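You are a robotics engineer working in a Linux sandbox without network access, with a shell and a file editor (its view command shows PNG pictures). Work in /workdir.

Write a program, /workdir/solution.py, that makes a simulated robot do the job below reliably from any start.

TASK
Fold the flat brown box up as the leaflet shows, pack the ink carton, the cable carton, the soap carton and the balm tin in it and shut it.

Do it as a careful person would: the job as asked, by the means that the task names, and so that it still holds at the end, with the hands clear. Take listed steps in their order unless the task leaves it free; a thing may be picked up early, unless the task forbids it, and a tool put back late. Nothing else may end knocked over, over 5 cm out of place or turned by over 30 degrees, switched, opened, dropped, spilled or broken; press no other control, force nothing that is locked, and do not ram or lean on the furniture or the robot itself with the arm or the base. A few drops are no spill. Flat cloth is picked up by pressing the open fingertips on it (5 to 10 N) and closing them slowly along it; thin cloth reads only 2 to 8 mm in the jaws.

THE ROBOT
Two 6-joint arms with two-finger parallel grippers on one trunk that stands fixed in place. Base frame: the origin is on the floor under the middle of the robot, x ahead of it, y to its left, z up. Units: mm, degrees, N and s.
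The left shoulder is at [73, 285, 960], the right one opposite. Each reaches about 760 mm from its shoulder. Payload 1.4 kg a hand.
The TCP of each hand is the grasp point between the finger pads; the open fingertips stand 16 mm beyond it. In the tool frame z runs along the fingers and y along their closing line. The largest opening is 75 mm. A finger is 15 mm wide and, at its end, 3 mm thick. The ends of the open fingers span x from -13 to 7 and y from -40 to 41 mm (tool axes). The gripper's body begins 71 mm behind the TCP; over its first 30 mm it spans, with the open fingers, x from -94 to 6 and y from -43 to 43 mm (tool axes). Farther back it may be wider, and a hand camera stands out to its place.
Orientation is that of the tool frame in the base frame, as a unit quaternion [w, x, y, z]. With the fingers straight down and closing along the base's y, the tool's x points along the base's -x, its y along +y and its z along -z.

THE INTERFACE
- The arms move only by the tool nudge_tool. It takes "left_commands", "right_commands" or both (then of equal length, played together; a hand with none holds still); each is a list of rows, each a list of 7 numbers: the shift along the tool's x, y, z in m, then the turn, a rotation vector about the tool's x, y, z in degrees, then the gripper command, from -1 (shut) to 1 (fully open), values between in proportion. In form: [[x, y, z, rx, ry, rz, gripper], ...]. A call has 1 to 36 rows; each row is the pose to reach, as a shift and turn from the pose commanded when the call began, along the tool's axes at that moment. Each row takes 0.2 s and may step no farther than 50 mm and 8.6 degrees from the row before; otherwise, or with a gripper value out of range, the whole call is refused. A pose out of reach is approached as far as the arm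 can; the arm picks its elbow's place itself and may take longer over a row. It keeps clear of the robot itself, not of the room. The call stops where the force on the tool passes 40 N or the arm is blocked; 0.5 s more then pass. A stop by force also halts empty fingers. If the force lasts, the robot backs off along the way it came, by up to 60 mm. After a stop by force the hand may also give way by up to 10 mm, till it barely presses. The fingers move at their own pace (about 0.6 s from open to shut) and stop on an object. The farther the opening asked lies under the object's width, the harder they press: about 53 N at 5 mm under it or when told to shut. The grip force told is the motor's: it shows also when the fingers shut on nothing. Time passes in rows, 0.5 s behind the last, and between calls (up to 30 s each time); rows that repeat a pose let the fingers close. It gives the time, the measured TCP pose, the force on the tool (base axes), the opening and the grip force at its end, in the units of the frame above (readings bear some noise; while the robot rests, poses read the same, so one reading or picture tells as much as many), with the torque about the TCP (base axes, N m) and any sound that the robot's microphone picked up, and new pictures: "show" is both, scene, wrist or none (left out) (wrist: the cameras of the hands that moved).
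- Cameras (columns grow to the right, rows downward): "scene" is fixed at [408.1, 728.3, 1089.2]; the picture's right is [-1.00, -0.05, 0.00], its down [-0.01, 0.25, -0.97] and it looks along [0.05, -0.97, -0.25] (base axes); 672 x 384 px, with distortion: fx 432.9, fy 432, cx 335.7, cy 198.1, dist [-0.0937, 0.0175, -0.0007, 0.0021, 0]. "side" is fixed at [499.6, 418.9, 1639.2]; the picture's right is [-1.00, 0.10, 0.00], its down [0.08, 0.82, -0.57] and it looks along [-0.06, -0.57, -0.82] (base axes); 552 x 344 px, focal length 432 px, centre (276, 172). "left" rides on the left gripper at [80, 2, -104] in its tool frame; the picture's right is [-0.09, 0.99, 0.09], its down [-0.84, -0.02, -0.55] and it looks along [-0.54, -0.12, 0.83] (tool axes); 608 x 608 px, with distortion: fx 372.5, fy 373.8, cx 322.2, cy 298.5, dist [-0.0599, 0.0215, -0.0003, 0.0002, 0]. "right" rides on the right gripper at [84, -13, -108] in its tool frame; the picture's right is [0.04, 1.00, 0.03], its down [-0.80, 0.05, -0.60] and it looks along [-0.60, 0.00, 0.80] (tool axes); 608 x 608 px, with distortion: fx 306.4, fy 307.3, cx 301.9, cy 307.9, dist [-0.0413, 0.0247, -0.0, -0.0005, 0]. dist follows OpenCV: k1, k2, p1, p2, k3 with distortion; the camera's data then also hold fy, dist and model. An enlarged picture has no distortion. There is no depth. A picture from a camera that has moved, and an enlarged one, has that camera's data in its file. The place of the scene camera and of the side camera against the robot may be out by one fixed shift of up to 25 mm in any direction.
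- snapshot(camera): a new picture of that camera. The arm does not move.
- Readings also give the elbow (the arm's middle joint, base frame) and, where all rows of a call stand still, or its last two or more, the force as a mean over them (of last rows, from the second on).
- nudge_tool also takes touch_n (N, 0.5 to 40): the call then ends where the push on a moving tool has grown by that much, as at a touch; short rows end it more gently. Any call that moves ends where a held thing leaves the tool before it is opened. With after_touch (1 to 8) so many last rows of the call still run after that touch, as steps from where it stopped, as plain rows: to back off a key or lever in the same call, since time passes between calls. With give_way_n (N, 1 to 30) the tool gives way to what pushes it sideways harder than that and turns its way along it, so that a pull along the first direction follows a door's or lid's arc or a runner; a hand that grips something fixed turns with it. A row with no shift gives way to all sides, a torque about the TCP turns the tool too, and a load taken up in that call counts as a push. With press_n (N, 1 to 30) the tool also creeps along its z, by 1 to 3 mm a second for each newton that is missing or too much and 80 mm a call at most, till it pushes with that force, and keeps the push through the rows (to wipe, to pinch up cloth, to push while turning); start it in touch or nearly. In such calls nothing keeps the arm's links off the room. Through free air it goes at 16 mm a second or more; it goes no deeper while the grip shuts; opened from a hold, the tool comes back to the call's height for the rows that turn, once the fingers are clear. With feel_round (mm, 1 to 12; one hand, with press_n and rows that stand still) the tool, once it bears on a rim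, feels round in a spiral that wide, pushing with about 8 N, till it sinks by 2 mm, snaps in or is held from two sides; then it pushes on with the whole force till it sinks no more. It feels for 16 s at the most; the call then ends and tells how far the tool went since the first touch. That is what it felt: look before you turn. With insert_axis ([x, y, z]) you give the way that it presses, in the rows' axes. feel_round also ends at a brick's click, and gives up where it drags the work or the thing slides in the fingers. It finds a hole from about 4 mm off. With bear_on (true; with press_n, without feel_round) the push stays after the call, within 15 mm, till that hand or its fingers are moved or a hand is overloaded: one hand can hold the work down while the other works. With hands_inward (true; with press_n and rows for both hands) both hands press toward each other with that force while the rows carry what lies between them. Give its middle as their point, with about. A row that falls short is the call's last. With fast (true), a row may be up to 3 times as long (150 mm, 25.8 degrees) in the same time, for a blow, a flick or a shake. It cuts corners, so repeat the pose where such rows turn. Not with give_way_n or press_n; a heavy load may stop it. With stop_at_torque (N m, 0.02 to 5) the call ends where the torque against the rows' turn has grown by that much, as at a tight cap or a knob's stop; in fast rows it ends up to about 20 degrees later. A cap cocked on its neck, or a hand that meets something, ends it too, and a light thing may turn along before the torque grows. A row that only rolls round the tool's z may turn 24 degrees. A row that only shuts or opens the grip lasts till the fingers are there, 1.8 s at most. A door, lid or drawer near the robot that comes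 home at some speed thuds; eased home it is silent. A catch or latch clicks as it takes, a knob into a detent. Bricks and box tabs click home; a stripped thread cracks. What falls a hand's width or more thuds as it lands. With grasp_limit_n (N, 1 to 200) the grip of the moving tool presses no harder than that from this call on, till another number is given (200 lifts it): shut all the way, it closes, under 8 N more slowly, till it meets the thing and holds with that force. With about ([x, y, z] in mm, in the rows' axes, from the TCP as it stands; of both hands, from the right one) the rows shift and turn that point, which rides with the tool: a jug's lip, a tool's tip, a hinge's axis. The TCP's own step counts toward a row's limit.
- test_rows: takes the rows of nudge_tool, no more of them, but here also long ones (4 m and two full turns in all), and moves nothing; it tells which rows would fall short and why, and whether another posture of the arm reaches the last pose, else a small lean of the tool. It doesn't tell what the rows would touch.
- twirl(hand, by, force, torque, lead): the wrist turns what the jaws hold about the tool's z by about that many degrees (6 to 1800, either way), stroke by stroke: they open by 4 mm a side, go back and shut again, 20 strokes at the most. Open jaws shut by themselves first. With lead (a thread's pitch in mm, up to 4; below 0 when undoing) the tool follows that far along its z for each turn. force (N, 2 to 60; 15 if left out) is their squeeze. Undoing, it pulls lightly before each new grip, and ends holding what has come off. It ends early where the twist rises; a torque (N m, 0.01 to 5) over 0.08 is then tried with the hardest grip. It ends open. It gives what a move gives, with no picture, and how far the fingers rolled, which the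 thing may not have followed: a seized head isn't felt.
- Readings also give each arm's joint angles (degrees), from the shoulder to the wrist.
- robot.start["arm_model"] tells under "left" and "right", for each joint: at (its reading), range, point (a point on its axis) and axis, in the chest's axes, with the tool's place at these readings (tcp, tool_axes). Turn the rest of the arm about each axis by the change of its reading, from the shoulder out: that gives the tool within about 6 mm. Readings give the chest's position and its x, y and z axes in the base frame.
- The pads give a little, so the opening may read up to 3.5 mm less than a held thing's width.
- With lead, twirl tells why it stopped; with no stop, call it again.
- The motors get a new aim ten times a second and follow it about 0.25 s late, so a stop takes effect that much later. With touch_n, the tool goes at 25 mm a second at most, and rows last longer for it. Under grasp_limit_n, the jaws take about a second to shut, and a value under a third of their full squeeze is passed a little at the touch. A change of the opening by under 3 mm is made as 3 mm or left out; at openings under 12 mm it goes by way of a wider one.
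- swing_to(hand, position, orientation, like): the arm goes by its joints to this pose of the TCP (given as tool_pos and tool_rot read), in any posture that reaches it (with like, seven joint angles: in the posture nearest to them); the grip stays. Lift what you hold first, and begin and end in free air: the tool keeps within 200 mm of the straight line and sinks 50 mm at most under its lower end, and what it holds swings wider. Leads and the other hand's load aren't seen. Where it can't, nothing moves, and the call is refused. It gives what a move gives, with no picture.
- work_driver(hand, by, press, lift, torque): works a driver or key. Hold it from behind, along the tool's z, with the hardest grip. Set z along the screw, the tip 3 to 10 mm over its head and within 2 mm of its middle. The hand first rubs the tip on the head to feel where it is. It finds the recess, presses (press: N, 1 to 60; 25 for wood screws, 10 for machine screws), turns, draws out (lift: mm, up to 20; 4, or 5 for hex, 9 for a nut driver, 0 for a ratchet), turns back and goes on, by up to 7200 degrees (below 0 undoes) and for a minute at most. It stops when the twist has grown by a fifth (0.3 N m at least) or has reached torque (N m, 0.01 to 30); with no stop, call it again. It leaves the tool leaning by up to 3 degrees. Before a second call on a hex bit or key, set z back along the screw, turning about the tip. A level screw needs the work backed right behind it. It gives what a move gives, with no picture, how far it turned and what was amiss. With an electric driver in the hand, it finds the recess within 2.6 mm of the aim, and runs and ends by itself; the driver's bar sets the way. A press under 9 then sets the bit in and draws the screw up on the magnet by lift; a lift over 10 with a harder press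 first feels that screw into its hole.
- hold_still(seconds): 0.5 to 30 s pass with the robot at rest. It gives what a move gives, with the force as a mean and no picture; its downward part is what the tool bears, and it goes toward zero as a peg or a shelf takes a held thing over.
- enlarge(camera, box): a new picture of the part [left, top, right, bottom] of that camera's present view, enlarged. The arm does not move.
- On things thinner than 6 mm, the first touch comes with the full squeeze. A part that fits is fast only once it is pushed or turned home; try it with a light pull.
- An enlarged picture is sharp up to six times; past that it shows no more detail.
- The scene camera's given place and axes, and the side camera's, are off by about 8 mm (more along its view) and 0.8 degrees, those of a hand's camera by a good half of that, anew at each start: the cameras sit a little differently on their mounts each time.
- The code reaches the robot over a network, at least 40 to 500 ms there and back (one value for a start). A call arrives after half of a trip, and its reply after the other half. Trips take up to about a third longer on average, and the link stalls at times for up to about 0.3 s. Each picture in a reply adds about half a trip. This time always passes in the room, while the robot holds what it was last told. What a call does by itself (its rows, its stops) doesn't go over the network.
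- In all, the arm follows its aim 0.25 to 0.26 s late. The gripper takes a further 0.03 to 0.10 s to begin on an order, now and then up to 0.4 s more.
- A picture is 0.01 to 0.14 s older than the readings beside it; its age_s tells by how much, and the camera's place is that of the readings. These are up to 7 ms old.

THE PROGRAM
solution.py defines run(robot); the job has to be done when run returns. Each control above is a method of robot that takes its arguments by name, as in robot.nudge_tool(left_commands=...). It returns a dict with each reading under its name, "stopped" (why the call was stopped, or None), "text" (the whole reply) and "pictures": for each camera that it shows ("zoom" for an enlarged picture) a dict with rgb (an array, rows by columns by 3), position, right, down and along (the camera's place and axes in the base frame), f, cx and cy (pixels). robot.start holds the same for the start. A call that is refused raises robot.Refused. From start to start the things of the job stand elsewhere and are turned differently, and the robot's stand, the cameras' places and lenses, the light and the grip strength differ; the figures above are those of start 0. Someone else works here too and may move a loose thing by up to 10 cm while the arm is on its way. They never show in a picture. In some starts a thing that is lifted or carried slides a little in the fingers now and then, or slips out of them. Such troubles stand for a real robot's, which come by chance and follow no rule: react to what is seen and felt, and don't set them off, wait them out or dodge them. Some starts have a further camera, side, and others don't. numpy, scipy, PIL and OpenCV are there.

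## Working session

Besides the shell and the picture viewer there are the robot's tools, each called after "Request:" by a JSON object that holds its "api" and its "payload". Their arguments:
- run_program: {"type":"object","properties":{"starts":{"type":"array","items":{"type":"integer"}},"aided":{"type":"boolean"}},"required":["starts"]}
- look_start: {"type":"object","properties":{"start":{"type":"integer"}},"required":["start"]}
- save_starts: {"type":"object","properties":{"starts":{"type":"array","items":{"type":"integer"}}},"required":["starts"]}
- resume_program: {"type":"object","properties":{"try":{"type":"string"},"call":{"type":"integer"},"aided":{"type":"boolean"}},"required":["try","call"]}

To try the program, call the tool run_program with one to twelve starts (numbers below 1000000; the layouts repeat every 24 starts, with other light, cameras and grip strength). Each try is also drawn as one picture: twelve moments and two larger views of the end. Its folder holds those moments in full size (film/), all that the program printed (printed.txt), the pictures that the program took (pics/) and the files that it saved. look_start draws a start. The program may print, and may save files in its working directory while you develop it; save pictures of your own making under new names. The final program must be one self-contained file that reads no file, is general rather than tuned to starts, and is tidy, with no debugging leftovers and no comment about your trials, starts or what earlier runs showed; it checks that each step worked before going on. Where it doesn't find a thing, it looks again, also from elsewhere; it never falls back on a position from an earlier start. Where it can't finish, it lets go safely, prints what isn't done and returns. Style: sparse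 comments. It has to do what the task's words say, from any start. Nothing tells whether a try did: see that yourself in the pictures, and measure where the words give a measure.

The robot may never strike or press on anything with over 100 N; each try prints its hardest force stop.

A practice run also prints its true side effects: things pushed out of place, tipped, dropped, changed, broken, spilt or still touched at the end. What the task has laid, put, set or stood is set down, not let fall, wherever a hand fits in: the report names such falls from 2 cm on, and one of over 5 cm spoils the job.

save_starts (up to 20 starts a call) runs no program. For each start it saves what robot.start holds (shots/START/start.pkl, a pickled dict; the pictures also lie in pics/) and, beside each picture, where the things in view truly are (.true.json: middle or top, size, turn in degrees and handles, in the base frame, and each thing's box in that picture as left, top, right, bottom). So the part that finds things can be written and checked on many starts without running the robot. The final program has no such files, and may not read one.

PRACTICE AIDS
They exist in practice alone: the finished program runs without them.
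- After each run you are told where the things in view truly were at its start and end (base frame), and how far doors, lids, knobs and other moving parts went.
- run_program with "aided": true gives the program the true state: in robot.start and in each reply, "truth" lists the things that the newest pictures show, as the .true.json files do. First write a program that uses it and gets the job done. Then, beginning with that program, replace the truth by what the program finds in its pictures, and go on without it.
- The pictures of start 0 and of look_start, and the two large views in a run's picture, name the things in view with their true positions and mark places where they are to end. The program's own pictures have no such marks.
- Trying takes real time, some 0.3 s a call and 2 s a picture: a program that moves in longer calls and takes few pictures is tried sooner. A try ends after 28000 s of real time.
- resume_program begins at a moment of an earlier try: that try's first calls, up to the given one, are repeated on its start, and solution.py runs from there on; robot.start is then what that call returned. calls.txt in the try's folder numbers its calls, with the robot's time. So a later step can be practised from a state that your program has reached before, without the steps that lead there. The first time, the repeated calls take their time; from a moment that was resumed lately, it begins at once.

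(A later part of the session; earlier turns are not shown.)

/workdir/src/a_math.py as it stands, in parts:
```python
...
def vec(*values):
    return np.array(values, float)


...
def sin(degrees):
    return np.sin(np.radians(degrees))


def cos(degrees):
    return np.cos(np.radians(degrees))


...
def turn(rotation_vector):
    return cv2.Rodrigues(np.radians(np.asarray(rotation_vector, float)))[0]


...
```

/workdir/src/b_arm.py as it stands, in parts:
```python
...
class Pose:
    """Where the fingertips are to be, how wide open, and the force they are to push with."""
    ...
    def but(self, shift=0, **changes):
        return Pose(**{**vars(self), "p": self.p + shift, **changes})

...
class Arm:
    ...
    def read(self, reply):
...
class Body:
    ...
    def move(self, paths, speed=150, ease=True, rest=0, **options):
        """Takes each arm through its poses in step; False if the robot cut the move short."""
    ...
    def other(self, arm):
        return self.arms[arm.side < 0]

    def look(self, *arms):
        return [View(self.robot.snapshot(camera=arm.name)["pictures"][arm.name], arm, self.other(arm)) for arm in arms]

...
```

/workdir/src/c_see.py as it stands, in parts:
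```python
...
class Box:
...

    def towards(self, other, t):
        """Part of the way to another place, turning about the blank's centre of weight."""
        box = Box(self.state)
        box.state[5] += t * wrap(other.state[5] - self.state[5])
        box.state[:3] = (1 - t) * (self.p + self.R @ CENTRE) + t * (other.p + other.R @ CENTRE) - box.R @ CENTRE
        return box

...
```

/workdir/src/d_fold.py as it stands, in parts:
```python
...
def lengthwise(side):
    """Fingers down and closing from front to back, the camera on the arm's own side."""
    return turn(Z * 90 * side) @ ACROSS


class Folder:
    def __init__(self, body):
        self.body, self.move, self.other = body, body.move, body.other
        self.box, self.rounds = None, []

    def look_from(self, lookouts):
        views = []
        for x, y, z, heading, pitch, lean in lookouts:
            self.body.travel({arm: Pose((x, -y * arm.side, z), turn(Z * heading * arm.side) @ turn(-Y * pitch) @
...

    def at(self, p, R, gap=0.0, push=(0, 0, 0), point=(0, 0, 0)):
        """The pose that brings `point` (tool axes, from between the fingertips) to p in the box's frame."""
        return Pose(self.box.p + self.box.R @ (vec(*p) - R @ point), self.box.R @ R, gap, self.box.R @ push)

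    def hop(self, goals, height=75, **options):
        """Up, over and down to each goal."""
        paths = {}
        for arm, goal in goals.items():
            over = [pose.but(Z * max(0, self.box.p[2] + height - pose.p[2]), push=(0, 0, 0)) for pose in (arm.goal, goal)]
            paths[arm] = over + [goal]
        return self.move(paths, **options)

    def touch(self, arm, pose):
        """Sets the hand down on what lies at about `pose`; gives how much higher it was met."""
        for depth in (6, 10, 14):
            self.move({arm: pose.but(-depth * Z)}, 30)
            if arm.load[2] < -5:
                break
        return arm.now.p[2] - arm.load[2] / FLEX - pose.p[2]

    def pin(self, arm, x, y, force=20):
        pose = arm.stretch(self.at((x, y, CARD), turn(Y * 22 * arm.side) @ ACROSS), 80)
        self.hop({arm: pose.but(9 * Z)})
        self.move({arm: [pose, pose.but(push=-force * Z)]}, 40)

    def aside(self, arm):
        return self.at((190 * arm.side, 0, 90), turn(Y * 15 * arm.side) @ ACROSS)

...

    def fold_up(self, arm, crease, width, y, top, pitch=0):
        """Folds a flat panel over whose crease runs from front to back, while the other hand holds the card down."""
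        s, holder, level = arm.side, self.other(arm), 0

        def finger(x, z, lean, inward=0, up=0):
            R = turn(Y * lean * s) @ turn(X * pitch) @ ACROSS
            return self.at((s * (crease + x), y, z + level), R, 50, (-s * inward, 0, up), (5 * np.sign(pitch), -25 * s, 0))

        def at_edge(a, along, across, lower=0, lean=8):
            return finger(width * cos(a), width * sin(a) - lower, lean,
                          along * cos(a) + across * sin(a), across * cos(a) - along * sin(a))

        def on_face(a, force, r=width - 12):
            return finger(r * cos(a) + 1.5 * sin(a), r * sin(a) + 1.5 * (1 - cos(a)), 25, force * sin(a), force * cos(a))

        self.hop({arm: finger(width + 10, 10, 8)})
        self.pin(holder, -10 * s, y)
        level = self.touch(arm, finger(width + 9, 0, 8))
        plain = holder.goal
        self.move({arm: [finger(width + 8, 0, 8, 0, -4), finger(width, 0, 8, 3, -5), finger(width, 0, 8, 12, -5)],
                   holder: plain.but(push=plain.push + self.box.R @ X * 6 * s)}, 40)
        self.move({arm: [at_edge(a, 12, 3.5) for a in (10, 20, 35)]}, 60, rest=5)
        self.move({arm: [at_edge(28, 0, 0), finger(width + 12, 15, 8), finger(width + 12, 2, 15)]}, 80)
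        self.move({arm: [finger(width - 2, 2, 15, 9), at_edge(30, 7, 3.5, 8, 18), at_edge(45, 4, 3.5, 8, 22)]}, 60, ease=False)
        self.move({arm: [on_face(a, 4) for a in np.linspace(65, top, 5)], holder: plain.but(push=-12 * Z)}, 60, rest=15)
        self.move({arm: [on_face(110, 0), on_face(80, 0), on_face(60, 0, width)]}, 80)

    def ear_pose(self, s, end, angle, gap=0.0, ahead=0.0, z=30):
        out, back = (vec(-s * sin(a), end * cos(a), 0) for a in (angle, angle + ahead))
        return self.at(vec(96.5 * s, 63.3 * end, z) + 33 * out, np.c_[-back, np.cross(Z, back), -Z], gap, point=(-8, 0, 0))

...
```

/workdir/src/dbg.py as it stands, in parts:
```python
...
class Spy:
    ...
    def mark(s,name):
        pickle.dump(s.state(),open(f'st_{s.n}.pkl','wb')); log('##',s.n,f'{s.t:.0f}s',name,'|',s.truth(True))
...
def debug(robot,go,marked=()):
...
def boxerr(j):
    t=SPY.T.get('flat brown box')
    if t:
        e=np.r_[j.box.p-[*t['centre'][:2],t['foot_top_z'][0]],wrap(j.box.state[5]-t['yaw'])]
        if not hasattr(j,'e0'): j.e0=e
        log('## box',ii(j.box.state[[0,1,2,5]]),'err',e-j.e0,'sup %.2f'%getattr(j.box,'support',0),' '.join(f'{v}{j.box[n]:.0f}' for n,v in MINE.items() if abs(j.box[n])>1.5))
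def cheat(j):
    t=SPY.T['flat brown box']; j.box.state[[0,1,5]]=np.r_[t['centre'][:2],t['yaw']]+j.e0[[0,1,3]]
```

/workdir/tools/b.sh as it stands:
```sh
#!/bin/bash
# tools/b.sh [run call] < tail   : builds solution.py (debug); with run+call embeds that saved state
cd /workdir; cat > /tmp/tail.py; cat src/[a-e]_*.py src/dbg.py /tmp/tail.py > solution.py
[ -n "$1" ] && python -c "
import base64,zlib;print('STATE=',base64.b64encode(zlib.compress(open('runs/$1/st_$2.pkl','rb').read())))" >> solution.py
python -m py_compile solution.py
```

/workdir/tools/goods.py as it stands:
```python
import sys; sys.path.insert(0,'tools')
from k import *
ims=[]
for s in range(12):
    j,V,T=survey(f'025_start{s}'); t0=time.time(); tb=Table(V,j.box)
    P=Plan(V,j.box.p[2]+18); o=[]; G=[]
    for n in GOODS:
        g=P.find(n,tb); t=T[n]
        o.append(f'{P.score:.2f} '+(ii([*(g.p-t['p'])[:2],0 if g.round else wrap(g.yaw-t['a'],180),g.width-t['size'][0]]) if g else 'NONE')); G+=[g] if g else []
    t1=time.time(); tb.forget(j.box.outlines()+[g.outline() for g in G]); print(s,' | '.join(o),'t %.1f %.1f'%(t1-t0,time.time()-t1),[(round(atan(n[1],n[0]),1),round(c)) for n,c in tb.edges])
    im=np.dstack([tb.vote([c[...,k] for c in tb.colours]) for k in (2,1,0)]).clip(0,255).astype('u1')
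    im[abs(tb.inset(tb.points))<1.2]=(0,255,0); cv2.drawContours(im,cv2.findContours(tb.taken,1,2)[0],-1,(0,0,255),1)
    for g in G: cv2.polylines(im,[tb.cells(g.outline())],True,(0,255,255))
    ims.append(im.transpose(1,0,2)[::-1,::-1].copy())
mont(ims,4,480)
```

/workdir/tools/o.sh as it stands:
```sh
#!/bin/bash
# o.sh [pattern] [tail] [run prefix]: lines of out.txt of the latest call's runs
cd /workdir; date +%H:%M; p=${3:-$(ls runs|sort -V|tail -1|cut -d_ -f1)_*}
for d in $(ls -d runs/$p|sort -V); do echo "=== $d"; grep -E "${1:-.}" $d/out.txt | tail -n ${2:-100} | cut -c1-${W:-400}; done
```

Request:
{"api": "resume_program", "payload": {"try": "020_start19", "call": 24, "aided": true}}

```text
start 19: the program ran to its end; ended at 245 s after 110 calls; force stops 0; side effects: none; picture: runs/026_start19/film.png
truly, at the start (base frame, mm): flat brown box middle [431.0, 29.0, 742.0], turned -87.0 degrees; ink carton middle [458.0, 304.0, 750.0], turned -101.0 degrees; flat brown box inside top [433.0, 30.0, 744.0], turned -87.0 degrees; cable carton middle [485.0, -168.0, 749.0], turned -94.0 degrees; soap carton middle [331.0, 285.0, 750.0], turned -9.0 degrees; balm tin middle [356.0, -170.0, 750.0], turned -111.0 degrees; flat brown box right front ear middle [345.0, -96.0, 742.0], turned to -0.0 degrees (shut 90.0, open 0.0); flat brown box left front ear middle [333.0, 146.0, 742.0], turned to -0.0 degrees (shut 90.0, open 0.0); flat brown box inner wall middle [283.0, 22.0, 742.0], turned to -0.0 degrees (shut 90.0, open 0.0); flat brown box wall top middle [311.0, 24.0, 742.0], turned to -0.0 degrees (shut 90.0, open 0.0); flat brown box front wall middle [339.0, 25.0, 742.0], turned to -0.0 degrees (shut 90.0, open 0.0); flat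 brown box left side middle [425.0, 151.0, 742.0], turned to 0.0 degrees (shut 90.0, open 0.0); flat brown box right side middle [437.0, -92.0, 742.0], turned to 0.0 degrees (shut 90.0, open 0.0); flat brown box left back ear middle [516.0, 155.0, 742.0], turned to 0.0 degrees (shut 90.0, open 0.0); flat brown box right back ear middle [528.0, -87.0, 742.0], turned to 0.0 degrees (shut 90.0, open 0.0); flat brown box back wall middle [523.0, 34.0, 742.0], turned to -0.0 degrees (shut 90.0, open 0.0)
truly, at the end (base frame, mm): flat brown box middle [372.0, 7.0, 743.0], turned -89.0 degrees; ink carton middle [458.0, 304.0, 750.0], turned -101.0 degrees; flat brown box inside top [374.0, 7.0, 744.0], turned -89.0 degrees; cable carton middle [485.0, -168.0, 749.0], turned -94.0 degrees; soap carton middle [331.0, 285.0, 750.0], turned -9.0 degrees; balm tin middle [353.0, -182.0, 750.0], turned -113.0 degrees; flat brown box right side middle [373.0, -95.0, 767.0], turned to 77.2 degrees (shut 90.0, open 0.0); flat brown box left side middle [371.0, 109.0, 767.0], turned to 76.6 degrees (shut 90.0, open 0.0); flat brown box right front ear middle [307.0, -67.0, 773.0], turned to 84.7 degrees (shut 90.0, open 0.0); flat brown box left back ear middle [437.0, 83.0, 773.0], turned to 85.0 degrees (shut 90.0, open 0.0); flat brown box right back ear middle [446.0, -69.0, 773.0], turned to 68.0 degrees (shut 90.0, open 0.0); flat brown box left front ear middle [305.0, 80.0, 774.0], turned to 84.8 degrees (shut 90.0, open 0.0); flat brown box left lid wing middle [552.0, 120.0, 743.0], turned to 0.0 degrees (shut 90.0, open 0.0); flat brown box right lid wing middle [554.0, -101.0, 743.0], turned to 0.0 degrees (shut 90.0, open 0.0); flat brown box front wall middle [280.0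, 6.0, 743.0], turned to 0.0 degrees (shut 90.0, open 0.0); flat brown box back wall middle [464.0, 8.0, 743.0], turned to 0.0 degrees (shut 90.0, open 0.0)
truly, parts that move: flat brown box right front ear turns from 90 (shut) to 0 (open) degrees: -0 at the start, -3.9 to 149.4 on the way, 84.7 at the end; flat brown box left front ear turns from 90 (shut) to 0 (open) degrees: -0 at the start, -1.8 to 149.4 on the way, 84.8 at the end; flat brown box inner wall turns from 90 (shut) to 0 (open) degrees: -0 at the start, -0 to -0 on the way, -0 at the end; flat brown box wall top turns from 90 (shut) to 0 (open) degrees: -0 at the start, -0 to -0 on the way, -0 at the end; flat brown box front wall turns from 90 (shut) to 0 (open) degrees: -0 at the start, -0 to -0 on the way, 0 at the end; flat brown box left side turns from 90 (shut) to 0 (open) degrees: 0 at the start, 0 to 135.2 on the way, 76.6 at the end; flat brown box right side turns from 90 (shut) to 0 (open) degrees: 0 at the start, 0 to 136.4 on the way, 77.2 at the end; flat brown box left back ear turns from 90 (shut) to 0 (open) degrees: 0 at the start, -1.8 to 149.7 on the way, 85 at the end
```

```bash
cd /workdir && tools/o.sh
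```

```text
09:16
=== runs/026_start19
## box 431,30,741,-87 err [0. 0. 0. 0.] sup 0.00 
25 travel L -300,-36,109 d 2,2,0 f 0,0,-1 g0 R 355,-67,109 d -2,1,-1 f 0,0,2 g0 | 431,29,742,-87,0 
## across -50 [(700, 258, 'B'), (720, 258, 'B'), (740, 168, 'B'), (760, 168, 'B'), (790, 168, 'B'), (830, 168, 'B')]
## across -150 [(700, 264, 'B'), (720, 258, 'B'), (740, 168, 'B'), (760, 168, 'B'), (790, 168, 'B'), (830, 168, 'B')]
## across -450 [(700, 168, 'B'), (720, 168, 'B'), (740, 168, 'B'), (760, 168, 'B'), (790, 168, 'B'), (830, 0, '-')]
## len -50 [(700, 204, 'B'), (720, 204, 'B'), (740, 204, 'B'), (760, 204, 'B'), (790, 180, 'B'), (830, 168, 'B')]
## len -150 [(700, 204, 'B'), (720, 204, 'B'), (740, 204, 'B'), (760, 204, 'B'), (790, 180, 'B'), (830, 168, 'B')]
## len -450 [(700, 252, '-'), (720, 252, '-'), (740, 252, '-'), (760, 252, '-'), (790, 252, '-'), (830, 252, '-')]
right hand would fall short: row 14, 15, 16, 17, 18, 19, 20, 21, 22, 23, 24, 25, 26, 27, 28, 29, 30 (row 14: joint 6 at its end (1 is at the shoulder); short by 5.0 mm and 0.0 degrees; no clear posture reaches the last pose from here)
62 drag/travel L -80,-16,52 d -2,2,0 f 0,0,0 g0 R 79,-20,52 d 1,2,0 f -1,0,-1 g0 | 431,29,742,-87,0 
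63 drag L -79,-18,10 d -1,0,0 f 0,0,1 g0 R 79,-22,9 d 1,0,-1 f 3,0,5 g0 | 431,29,742,-87,0 
64 drag L -67,-72,1 d -5,15,-1 f 5,-5,-12 g0 R 97,-93,2 d 3,5,0 f 0,-3,-4 g0 | 381,12,742,-91,0 
65 drag L -68,-73,49 d 0,-1,-1 f -1,0,2 g0 R 97,-93,51 d 0,-1,0 f 1,0,2 g0 | 381,12,743,-91,0 
66 look_from/travel L -164,-96,128 d 1,-2,-1 f -4,0,3 g0 R 215,-114,129 d 0,-3,0 f -2,1,-1 g0 | 381,12,743,-91,0 
## box 380,13,741,-91 err [-1.2  0.3  0.   0.1] sup 0.95 
69 drag/travel L -77,12,51 d 1,3,-1 f 0,0,0 g0 R 77,13,53 d -1,2,1 f 0,0,-1 g0 | 381,12,743,-91,0 
70 drag L -78,9,9 d 0,-1,-1 f -2,1,4 g0 R 78,12,10 d 0,0,0 f -1,0,-2 g0 | 381,12,743,-91,0 
71 drag L -81,0,1 d -6,13,-1 f 4,-4,-9 g0 R 85,1,1 d 4,8,-1 f -1,-3,-7 g0 | 376,11,742,-91,0 
72 drag L -81,0,49 d -1,0,-1 f -1,0,2 g0 R 86,0,51 d 0,-1,0 f -1,0,-2 g0 | 375,11,743,-91,0 
73 look_from/travel L -175,-57,129 d 1,-3,-1 f 1,1,0 g0 R 203,-48,128 d -1,-3,-1 f 3,0,2 g0 | 375,11,743,-91,0 
## box 375,12,741,-92 err [-0.8  0.1  0.  -0.2] sup 0.93 
## 75 68s dragged | 375,11,743,-91,0 
76 hop L -190,-1,89 d 0,-1,-1 f -1,1,3 g0 R 190,-2,90 d 0,-2,0 f 1,1,3 g0 | 375,11,743,-91,0 
77 fold_up/hop L -132,1,13 d 0,1,0 f -1,0,2 g50 | 375,11,743,-91,0 
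78 pin/hop R 11,0,13 d 1,0,1 f 1,0,2 g0 | 375,11,743,-91,0 
79 fold_up/pin R 15,-4,-1 d 5,-4,-4 f 1,1,-16 g0 | 375,11,742,-91,0 
80 fold_up/touch L -131,-2,1 d -1,-2,4 f 0,0,-2 g50 | 375,11,742,-91,0 
81 fold_up/touch L -131,-2,0 d -1,-2,7 f 2,-1,-7 g50 | 375,11,742,-91,0 
82 fold_up L -116,2,3 d 6,2,2 f 11,0,-4 g51 R 13,-4,0 d 3,-4,-3 f -3,1,-13 g0 | 375,11,742,-91,0 
83 fold_up L -108,2,30 d 5,2,0 f 10,0,-4 g51 | 375,11,742,-91,0 SL32
84 fold_up L -133,0,6 d 1,0,-1 f -1,1,4 g50 | 375,11,742,-91,0 SL12
85 fold_up L -107,3,34 d 2,3,-1 f 3,0,4 g50 | 375,11,742,-91,0 SL40
86 fold_up L -46,3,38 d 2,3,1 f 2,0,-3 g50 R 12,-5,0 d 2,-5,-3 f 1,1,-9 g0 | 375,11,742,-91,0 SL135 eFL-2 eBL-2
87 fold_up L -100,-3,51 d 0,-3,-1 f -2,1,5 g50 | 375,11,742,-91,0 SL76
## 87 101s side | 375,11,742,-91,0 SL76
88 hop L -189,-1,91 d 1,-1,1 f 1,0,-2 g0 R 189,-3,89 d -1,-3,-1 f 1,0,2 g0 | 375,10,743,-91,0 SL76
89 fold_up/hop R 132,-3,18 d 0,-3,5 f -1,0,-3 g50 | 375,10,743,-91,0 SL76
90 pin/hop L -12,-2,10 d -2,-2,-2 f -2,1,5 g0 | 375,10,743,-91,0 SL76
91 fold_up/pin L -14,-2,-1 d -4,-2,-4 f -1,1,-16 g0 | 375,10,742,-91,0 SL76
92 fold_up/touch R 131,-2,1 d 1,-2,3 f -1,0,-2 g50 | 375,10,742,-91,0 SL76
93 fold_up/touch R 131,-2,0 d 1,-2,7 f -2,0,-9 g50 | 375,10,742,-91,0 SL76
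94 fold_up L -12,-2,-1 d -2,-2,-4 f 3,1,-14 g0 R 118,2,3 d -4,2,1 f -11,0,-3 g51 | 376,9,742,-91,0 SL76
95 fold_up R 110,2,30 d -2,2,-1 f -11,0,-2 g52 | 376,9,742,-91,0 SL76 SR32
96 fold_up R 135,0,6 d 1,0,-1 f 0,0,0 g50 | 376,9,742,-91,0 SL76 SR12
97 fold_up R 109,4,34 d 0,4,-1 f -4,-1,2 g51 | 376,9,742,-91,0 SL76 SR39
98 fold_up L -12,-3,0 d -2,-3,-3 f -2,1,-7 g0 R 48,4,37 d 0,4,0 f -3,-1,-3 g50 | 376,9,742,-91,0 SL76 SR136 eFR-4 eBR-4
99 fold_up R 100,-2,52 d 0,-2,-1 f 0,0,1 g50 | 376,9,742,-91,0 SL76 SR77
## 99 133s side | 376,9,742,-91,0 SL76 SR77
100 hop L -189,-3,89 d 1,-3,-1 f -1,0,1 g0 R 189,-3,90 d -1,-3,0 f 0,0,1 g0 | 376,10,743,-91,0 SL76 SR77
101 pin/hop L -35,0,11 d 0,0,-1 f -1,1,3 g0 | 376,10,743,-91,0 SL76 SR77
102 pin L -36,-1,0 d -1,-1,-3 f -2,1,-10 g0 | 376,10,742,-91,0 SL76 SR77
103 fold_ear/hop R 113,-88,30 d 1,0,0 f 0,0,-2 g55 | 376,10,742,-91,0 SL76 SR77
104 fold_ear R 85,-86,30 d 2,-3,0 f 0,1,-1 g9 | 376,10,742,-91,0 SL76 SR91 eFR23
105 fold_ear/grip R 80,-84,31 d -2,0,1 f 0,1,-3 g2 | 376,10,742,-91,0 SL76 SR90 eFR34
106 fold_ear R 81,-39,31 d -3,2,1 f 0,0,1 g2 | 376,10,742,-91,0 SL76 SR89 eFR149
107 fold_ear R 68,-61,30 d -4,2,0 f 1,0,-1 g2 | 376,10,742,-91,0 SL76 SR90 eFR90
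108 fold_ear R 72,-64,70 d 0,-1,0 f 0,0,-3 g25 | 376,10,742,-91,0 SL76 SR77 eFR85
## 109 165s ear | 376,10,742,-91,0 SL76 SR77 eFR85
110 fold_ear/hop R 113,88,30 d 0,0,0 f 0,0,1 g54 | 376,10,742,-91,0 SL76 SR77 eFR85
111 fold_ear R 86,87,30 d 4,3,0 f -1,-1,-1 g9 | 376,10,742,-91,0 SL76 SR90 eFR85 eBR22
112 fold_ear/grip R 83,86,30 d 1,2,0 f 0,0,-1 g2 | 376,10,742,-91,0 SL76 SR89 eFR85 eBR34
113 fold_ear R 84,44,31 d 0,3,1 f 0,-1,2 g2 | 376,10,742,-91,0 SL76 SR90 eFR85 eBR150
## > 113 fold_ear the right forearm leant on something, up to 12 N
114 fold_ear R 71,64,30 d -1,0,0 f 0,0,0 g2 | 377,11,742,-92,0 SL76 SR90 eFR85 eBR92
## > 114 fold_ear the right forearm leant on something, up to 17 N
115 fold_ear R 72,62,70 d 1,-1,0 f 0,0,0 g25 | 377,11,742,-92,0 SL76 SR77 eFR85 eBR85
## 116 185s ear | 377,11,742,-92,0 SL76 SR77 eFR85 eBR85
117 hop L -189,-3,89 d 1,-3,-1 f -1,1,3 g0 R 190,-1,89 d 0,-1,-1 f 1,0,2 g0 | 378,12,743,-93,0 SL76 SR77 eFR85 eBR85
118 pin/hop R 36,0,12 d 1,0,0 f 2,1,3 g0 | 378,12,743,-93,0 SL76 SR77 eFR85 eBR85
119 pin R 37,3,0 d 2,3,-3 f 3,0,-9 g0 | 378,12,742,-93,0 SL76 SR82 eFR85 eBR77
120 fold_ear/hop L -113,-88,28 d -1,0,-2 f 0,0,3 g55 | 378,12,742,-93,0 SL76 SR82 eFR85 eBR77
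121 fold_ear L -85,-86,30 d -3,-2,0 f 0,0,-1 g9 | 378,12,742,-93,0 SL90 SR82 eFL23 eFR85 eBR77
122 fold_ear/grip L -82,-84,30 d 1,0,0 f -1,0,-3 g2 | 378,12,742,-93,0 SL89 SR82 eFL35 eFR85 eBR77
123 fold_ear L -81,-36,30 d 3,6,0 f 0,-2,-5 g2 | 378,12,742,-93,0 SL89 SR82 eFL149 eFR85 eBR76
124 fold_ear L -67,-59,29 d 4,4,-1 f -1,-1,-1 g2 | 378,12,742,-93,0 SL91 SR82 eFL90 eFR85 eBR76
125 fold_ear L -73,-65,70 d -1,-1,0 f 0,0,-1 g25 | 378,12,742,-93,0 SL76 SR82 eFL85 eFR85 eBR76
## 126 219s ear | 378,12,742,-93,0 SL76 SR82 eFL85 eFR85 eBR76
127 fold_ear/hop L -112,88,30 d 0,0,0 f 0,1,5 g54 | 378,12,742,-93,0 SL76 SR82 eFL85 eFR85 eBR76
128 fold_ear L -85,88,31 d -3,5,1 f 1,0,3 g9 | 378,12,742,-93,0 SL90 SR82 eFL85 eFR85 eBL23 eBR76
129 fold_ear/grip L -83,87,31 d -1,3,1 f 0,0,1 g2 | 378,12,742,-93,0 SL90 SR82 eFL85 eFR85 eBL34 eBR76
130 fold_ear L -84,47,30 d 0,5,0 f 0,-1,3 g2 | 378,12,742,-93,0 SL91 SR82 eFL85 eFR85 eBL150 eBR76
## > 130 fold_ear the left forearm leant on something, up to 14 N
131 fold_ear L -73,59,31 d -2,-5,1 f 0,1,-1 g2 | 373,8,742,-89,0 SL90 SR77 eFL85 eFR85 eBL93 eBR67
## > 131 fold_ear the left forearm leant on something, up to 24 N
132 fold_ear L -73,63,69 d -2,-1,-1 f 0,0,-1 g25 | 373,8,742,-89,0 SL77 SR77 eFL85 eFR85 eBL85 eBR67
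## 133 240s ear | 373,8,742,-89,0 SL77 SR77 eFL85 eFR85 eBL85 eBR67
134 hop L -190,0,88 d 0,0,-2 f -1,1,5 g0 R 189,-3,90 d -1,-3,0 f 0,0,-1 g0 | 372,7,743,-89,0 SL77 SR77 eFL85 eFR85 eBL85 eBR68
## 134 245s end | 372,7,743,-89,0 SL77 SR77 eFL85 eFR85 eBL85 eBR68
```

```bash
cd /workdir
python - <<'E'
s=open('/workdir/src/d_fold.py').read()
a=s.index("    def fold_up("); b=s.index("    def ear_pose(")
s=s[:a]+'''    def prise(self, flap):
        """Lifts a flat panel by friction on its edge, till it stays off the table; the other hand is holding the card."""
        arm, holder, width = flap.arm, self.other(flap.arm), flap.width
        flap.level = max(-4, self.touch(arm, flap.finger(width + 8, 0)))
        self.move({arm: [flap.finger(width + 7, 0, 0, -4), flap.finger(width, 0, 3, -5), flap.finger(width, 0, 12, -5)],
                   holder: holder.goal.but(push=holder.goal.push + 6 * self.box.R @ flap.out)}, 40)
        self.move({arm: [flap.at_edge(a, 12) for a in (10, 20, 35)]}, 60, rest=5)
        self.move({arm: [flap.at_edge(28, 0).but(push=(0, 0, 0)), flap.finger(width + 10, 0.3 * width)]}, 80)

    def raise_up(self, flap):
        """Pushes a prised panel up till the finger lies against its face."""
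        arm, holder, width = flap.arm, self.other(flap.arm), flap.width
        low = max(2, 0.22 * width - 10)
        self.move({arm: flap.finger(width + 10, low, lean=10)}, 80)
        self.move({arm: [flap.finger(0.97 * width, low, 9, lean=12), flap.at_edge(30, 7, 8, 16), flap.at_edge(45, 4, 8, 22)]},
                  60, ease=False)
        self.move({arm: flap.on_face(65), holder: holder.goal.but(push=-15 * Z)}, 60, ease=False)

    def fold_over(self, flap, top):
        self.hop({flap.arm: flap.finger(flap.width + 9, 10)})
        self.pin(self.other(flap.arm), -10 * flap.arm.side, flap.crease[1])
        self.prise(flap)
        self.raise_up(flap)
        self.move({flap.arm: [flap.on_face(a) for a in np.linspace(85, top, 4)]}, 60, rest=15)
        self.move({flap.arm: [flap.on_face(110, 0), flap.on_face(80, 0), flap.on_face(60, 0, 0)]}, 80)

'''+s[b:]
s=s.replace('''class Folder:''','''class Flap:
    """Poses for working a panel with the outer finger of an open hand."""

    def __init__(self, box, arm, crease, out, width, R):
        self.box, self.arm, self.crease, self.out, self.width, self.R = box, arm, vec(*crease, 0), out, width, R
        self.level = 0

    def finger(self, x, z, inward=0, up=0, lean=8, gap=50):
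        return self.box.at(self.crease + x * self.out + (z + self.level) * Z, turn(np.cross(Z, self.out) * lean) @ self.R,
                           gap, up * Z - inward * self.out, self.R.T @ self.out * gap / 2 - X * np.clip(40 * self.R[2, 0], -5, 5))

    def at_edge(self, a, along, lower=0, lean=8):
        return self.finger(self.width * cos(a), self.width * sin(a) - lower,
                           along * cos(a) + 3.3 * sin(a), 3.3 * cos(a) - along * sin(a), lean)

    def on_face(self, a, force=4, inset=12):
        r = self.width - inset
        return self.finger(r * cos(a) + 1.5 * sin(a), r * sin(a) + 1.5 * (1 - cos(a)), force * sin(a), force * cos(a), 25)


class Folder:''')
a=s.index("    def at("); b=s.index("    def hop(")
s=s[:a]+s[b:]
s=s.replace("self.at(","self.box.at(")
s=s.replace("def pin(self, arm, x, y, force=20):","def pin(self, arm, x, y, force=22, lean=22):").replace("turn(Y * 22 * arm.side)","turn(Y * lean * arm.side)")
open('/workdir/src/d_fold.py','w').write(s)
s=open('/workdir/src/c_see.py').read()
s=s.replace('''    def towards(self, other, t):
        """Part of the way to another place''','''    def at(self, p, R, gap=0.0, push=(0, 0, 0), point=(0, 0, 0)):
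        """The pose that brings `point` (tool axes, from between the fingertips) to p in the box's frame."""
        return Pose(self.p + self.R @ (vec(*p) - R @ point), self.R @ R, gap, self.R @ push)

    def towards(self, other, t):
        """Part of the way to another place''')
open('/workdir/src/c_see.py','w').write(s)
E
tools/b.sh 026_start19 134 <<'E'
def go(j,b,l,r):
    cheat(j); boxerr(j)
    f=Flap(j.box,r,(20,-66.5),-Y,104.4,lengthwise(1))
    j.hop({r:f.finger(f.width+8,10)},90)
    j.pin(l,-45,-10,22,30)
    j.prise(f); SPY.mark('prised')
    j.raise_up(f)
    j.move({r:f.on_face(90,3)},60); SPY.mark('up')
    def roll(a,lean,gap,F=5,rr=36):
        h=min(a/2,90); y=-66.5+6.8*sin(h); z=51.5+6.8*cos(h); n=vec(0,cos(a),-sin(a))
        R=turn(X*lean)@turn(Y*min(a/6,12))@lengthwise(1)
        return j.box.at(vec(20,y+rr*sin(a),z+rr*cos(a))-n*(1.5+2.5*np.clip((a-100)/50,0,1)),R,gap,F*n,R.T@turn(X*lean)@-Y*gap/2)
    for a,lean,gap in ((20,25,50),(45,25,50),(70,20,0),(90,15,0),(110,10,0),(130,0,0),(150,-8,0),(165,-14,0),(180,-18,0)):
        j.move({r:roll(a,lean,gap)},60)
        if a in (45,90,130,180): b.look(l,r)
    j.move({r:roll(180,-18,0,12)},60)
    j.move({r:[roll(150,-10,0,0),roll(110,0,0,0,50)]},60)
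    j.hop({a:j.aside(a) for a in b.arms},110); b.look(l,r)
def run(robot): debug(robot,go,[])
E
```

```text
(no output)
```

Request:
{"api": "resume_program", "payload": {"try": "026_start19", "call": 134, "aided": true}}

```text
start 19: the program ran to its end; ended at 302 s after 35 calls; force stops 0; side effects: none; picture: runs/027_start19/film.png
truly, at the start (base frame, mm): flat brown box middle [431.0, 29.0, 742.0], turned -87.0 degrees; ink carton middle [458.0, 304.0, 750.0], turned -101.0 degrees; flat brown box inside top [433.0, 30.0, 744.0], turned -87.0 degrees; cable carton middle [485.0, -168.0, 749.0], turned -94.0 degrees; soap carton middle [331.0, 285.0, 750.0], turned -9.0 degrees; balm tin middle [356.0, -170.0, 750.0], turned -111.0 degrees; flat brown box right front ear middle [345.0, -96.0, 742.0], turned to -0.0 degrees (shut 90.0, open 0.0); flat brown box left front ear middle [333.0, 146.0, 742.0], turned to -0.0 degrees (shut 90.0, open 0.0); flat brown box inner wall middle [283.0, 22.0, 742.0], turned to -0.0 degrees (shut 90.0, open 0.0); flat brown box wall top middle [311.0, 24.0, 742.0], turned to -0.0 degrees (shut 90.0, open 0.0); flat brown box front wall middle [339.0, 25.0, 742.0], turned to -0.0 degrees (shut 90.0, open 0.0); flat brown box left side middle [425.0, 151.0, 742.0], turned to 0.0 degrees (shut 90.0, open 0.0); flat brown box right side middle [437.0, -92.0, 742.0], turned to 0.0 degrees (shut 90.0, open 0.0); flat brown box left back ear middle [516.0, 155.0, 742.0], turned to 0.0 degrees (shut 90.0, open 0.0); flat brown box right back ear middle [528.0, -87.0, 742.0], turned to 0.0 degrees (shut 90.0, open 0.0); flat brown box back wall middle [523.0, 34.0, 742.0], turned to -0.0 degrees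 (shut 90.0, open 0.0)
truly, at the end (base frame, mm): flat brown box middle [374.0, 11.0, 743.0], turned -90.0 degrees; ink carton middle [458.0, 304.0, 750.0], turned -101.0 degrees; flat brown box inside top [376.0, 11.0, 744.0], turned -90.0 degrees; cable carton middle [485.0, -168.0, 749.0], turned -94.0 degrees; soap carton middle [331.0, 285.0, 750.0], turned -9.0 degrees; balm tin middle [353.0, -182.0, 750.0], turned -113.0 degrees; flat brown box left side middle [373.0, 113.0, 767.0], turned to 76.7 degrees (shut 90.0, open 0.0); flat brown box right side middle [374.0, -92.0, 767.0], turned to 77.2 degrees (shut 90.0, open 0.0); flat brown box left front ear middle [308.0, 84.0, 774.0], turned to 84.8 degrees (shut 90.0, open 0.0); flat brown box left back ear middle [442.0, 86.0, 773.0], turned to 79.1 degrees (shut 90.0, open 0.0); flat brown box right back ear middle [448.0, -66.0, 773.0], turned to 68.0 degrees (shut 90.0, open 0.0); flat brown box right front ear middle [308.0, -63.0, 773.0], turned to 84.7 degrees (shut 90.0, open 0.0); flat brown box right lid wing middle [556.0, -99.0, 743.0], turned to 0.0 degrees (shut 90.0, open 0.0); flat brown box left lid wing middle [554.0, 122.0, 743.0], turned to 0.0 degrees (shut 90.0, open 0.0); flat brown box front wall middle [282.0, 10.0, 743.0], turned to 0.0 degrees (shut 90.0, open 0.0); flat brown box back wall middle [466.0, 11.0, 743.0], turned to 0.0 degrees (shut 90.0, open 0.0)
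truly, parts that move: flat brown box right front ear turns from 90 (shut) to 0 (open) degrees: -0 at the start, -3.9 to 149.4 on the way, 84.7 at the end; flat brown box left front ear turns from 90 (shut) to 0 (open) degrees: -0 at the start, -1.8 to 149.4 on the way, 84.8 at the end; flat brown box inner wall turns from 90 (shut) to 0 (open) degrees: -0 at the start, -0 to -0 on the way, -0 at the end; flat brown box wall top turns from 90 (shut) to 0 (open) degrees: -0 at the start, -0 to -0 on the way, -0 at the end; flat brown box front wall turns from 90 (shut) to 0 (open) degrees: -0 at the start, -0 to -0 on the way, 0 at the end; flat brown box left side turns from 90 (shut) to 0 (open) degrees: 0 at the start, 0 to 135.2 on the way, 76.7 at the end; flat brown box right side turns from 90 (shut) to 0 (open) degrees: 0 at the start, 0 to 136.4 on the way, 77.2 at the end; flat brown box left back ear turns from 90 (shut) to 0 (open) degrees: 0 at the start, -1.8 to 149.7 on the way, 79.1 at the end
```

```bash
cd /workdir && tools/o.sh; tail -3 runs/026_start19/calls.txt | cut -c1-150
```

```text
09:24
=== runs/027_start19
## box 372,8,741,-89 err [0. 0. 0. 0.] sup 0.93 
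135 hop R 23,-155,76 d 3,-1,62 f 10,22,-125 g49 | 372,7,743,-89,0 SL77 SR77 eFL85 eFR85 eBL85
## > 135 hop right hand OOR: row 16 (row 16: the arm would meet the robot's body; short by 7.0 mm and 1.0 degrees)
136 pin/hop L -46,-10,11 d -1,0,-1 f -2,1,4 g0 | 372,7,743,-89,0 SL77 SR77 eFL85 eFR85 eBL85 eBR68
137 pin L -49,-8,-3 d -4,2,-6 f -4,1,-15 g0 | 372,7,742,-89,0 SL83 SR77 eFL85 eFR85 eBL80 eBR68
138 prise/touch R 22,-154,75 d 2,0,77 f 11,27,-152 g49 | 372,7,742,-89,0 SL83 SR77 eFL85 eFR85 eBL80 eBR68
## > 138 prise/touch right hand OOR: row 1 (row 1: the arm would meet the robot's body; short by 7.0 mm and 0.0 degrees)
139 prise/touch R 21,-154,75 d 1,0,81 f 11,28,-159 g49 | 372,7,742,-89,0 SL83 SR77 eFL85 eFR85 eBL80 eBR68
## > 139 prise/touch right hand OOR: row 1 (row 1: the arm would meet the robot's body; short by 9.0 mm and 0.0 degrees)
140 prise/touch R 21,-154,75 d 1,0,85 f 12,30,-166 g49 | 372,7,742,-89,0 SL83 SR77 eFL85 eFR85 eBL80 eBR68
## > 140 prise/touch right hand OOR: row 1 (row 1: the arm would meet the robot's body; short by 8.0 mm and 0.0 degrees)
141 prise L -50,-14,-5 d -5,-4,-8 f -6,-3,-10 g0 R 5,-100,81 d -15,46,7 f 0,-3,7 g49 | 372,7,742,-89,0 SL82 SR77 eFL85 eFR85 eBL80 eBR68
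142 prise R 6,-79,144 d -14,48,9 f 0,-2,2 g49 | 372,7,742,-89,0 SL82 SR77 eFL85 eFR85 eBL80 eBR68
143 prise R 20,-150,106 d 0,6,0 f 0,-2,4 g49 | 372,7,742,-89,0 SL82 SR77 eFL85 eFR85 eBL80 eBR68
## 143 266s prised | 372,7,742,-89,0 SL82 SR77 eFL85 eFR85 eBL80 eBR68
144 raise_up R 20,-154,86 d 0,3,-2 f -1,-2,8 g49 | 372,7,742,-89,0 SL82 SR77 eFL85 eFR85 eBL80 eBR68
145 raise_up R 14,-100,151 d -6,17,5 f 0,-2,3 g49 | 372,7,742,-89,0 SL82 SR77 eFL85 eFR85 eBL80 eBR68
146 raise_up L -47,-8,-1 d -2,2,-4 f -3,1,-8 g0 R 16,-70,173 d -4,14,7 f 0,-2,3 g49 | 372,7,742,-89,0 SL82 SR77 eFL85 eFR85 eBL79 eBR68
147  R 17,-34,180 d -3,12,5 f 0,-2,1 g49 | 373,7,742,-89,0 SL82 SR77 eFL85 eFR85 eBL79 eBR68
## 147 273s up | 373,7,742,-89,0 SL82 SR77 eFL85 eFR85 eBL79 eBR68
148  R 15,-16,109 d -5,16,6 f 0,-2,2 g49 | 373,7,742,-89,0 SL82 SR77 eFL85 eFR85 eBL79 eBR68
149  R 18,-9,96 d -2,8,1 f 0,-1,1 g49 | 373,7,742,-89,0 SL82 SR77 eFL85 eFR85 eBL79 eBR68
152  R 22,-28,69 d 2,2,-2 f 1,-3,6 g0 | 373,7,742,-89,0 SL82 SR77 eFL85 eFR85 eBL79 eBR68
153  R 24,-32,52 d 4,-6,-6 f 0,-1,2 g0 | 373,7,742,-89,0 SL82 SR77 eFL85 eFR85 eBL79 eBR68
156  R 27,-39,39 d 7,-13,-6 f 0,-1,3 g0 | 373,7,742,-89,0 SL82 SR77 eFL85 eFR85 eBL79 eBR68
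157  R 28,-49,30 d 8,-18,-3 f 0,-1,-1 g0 | 373,8,742,-89,0 SL82 SR77 eFL85 eFR85 eBL79 eBR68
160  R 28,-61,24 d 8,-22,0 f 0,0,2 g0 | 373,8,742,-89,0 SL82 SR77 eFL85 eFR85 eBL79 eBR68
161  R 28,-70,22 d 8,-24,4 f 0,-1,-1 g0 | 373,8,742,-89,0 SL82 SR77 eFL85 eFR85 eBL79 eBR68
162  R 27,-80,22 d 7,-24,7 f -1,-2,-5 g0 | 373,8,742,-89,0 SL82 SR77 eFL85 eFR85 eBL79 eBR68
165  R 39,-114,37 d 19,-59,22 f -1,-3,-3 g0 | 373,8,742,-89,0 SL82 SR77 eFL85 eFR85 eBL79 eBR68
166  R 20,-11,39 d 0,3,-1 f 0,0,0 g0 | 373,8,742,-89,0 SL82 SR77 eFL85 eFR85 eBL79 eBR68
167 hop L -189,0,88 d 1,0,-2 f -1,0,2 g0 R 188,4,88 d -2,4,-2 f 0,0,1 g0 | 374,11,743,-90,0 SL77 SR77 eFL85 eFR85 eBL79 eBR68
## 169 301s end | 374,11,743,-90,0 SL77 SR77 eFL85 eFR85 eBL79 eBR68
132 239.6 s nudge_tool
133 239.8 s snapshot
134 245.1 s nudge_tool
```

```bash
cd /workdir; ls; wc -l src/*.py tools/*; ls runs 2>/dev/null | tail -30
```

```text
__pycache__
pics
runs
shots
solution.py
src
start0
tools
   59 src/a_math.py
  230 src/b_arm.py
   75 src/base0.py
  325 src/c_see.py
  145 src/c_table.py
    1 src/cal.py
  153 src/d_fold.py
   81 src/dbg.py
   49 src/dbg0.py
   21 src/e1.py
   16 src/e2.py
   30 src/e3.py
   31 src/e4.py
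   18 src/e5.py
   20 src/e6.py
   24 src/e7.py
    7 src/e8.py
   21 src/e9.py
   38 src/kin0.py
    6 tools/b.sh
   55 tools/fit0.py
   15 tools/goods.py
   19 tools/k.py
    6 tools/lg.py
    2 tools/mk.sh
   15 tools/mont.py
    4 tools/o.sh
   38 tools/rp.py
   15 tools/top.py
   14 tools/vis.py
 1533 total
009_start19
010_start19
011_start19
012_start19
013_start19
014_start19
015_start19
016_start19
017_start19
018_start19
019_start19
020_start19
021_start19
022_start19
023_start19
024_start19
025_start0
025_start1
025_start10
025_start11
025_start2
025_start3
025_start4
025_start5
025_start6
025_start7
025_start8
025_start9
026_start19
027_start19
```

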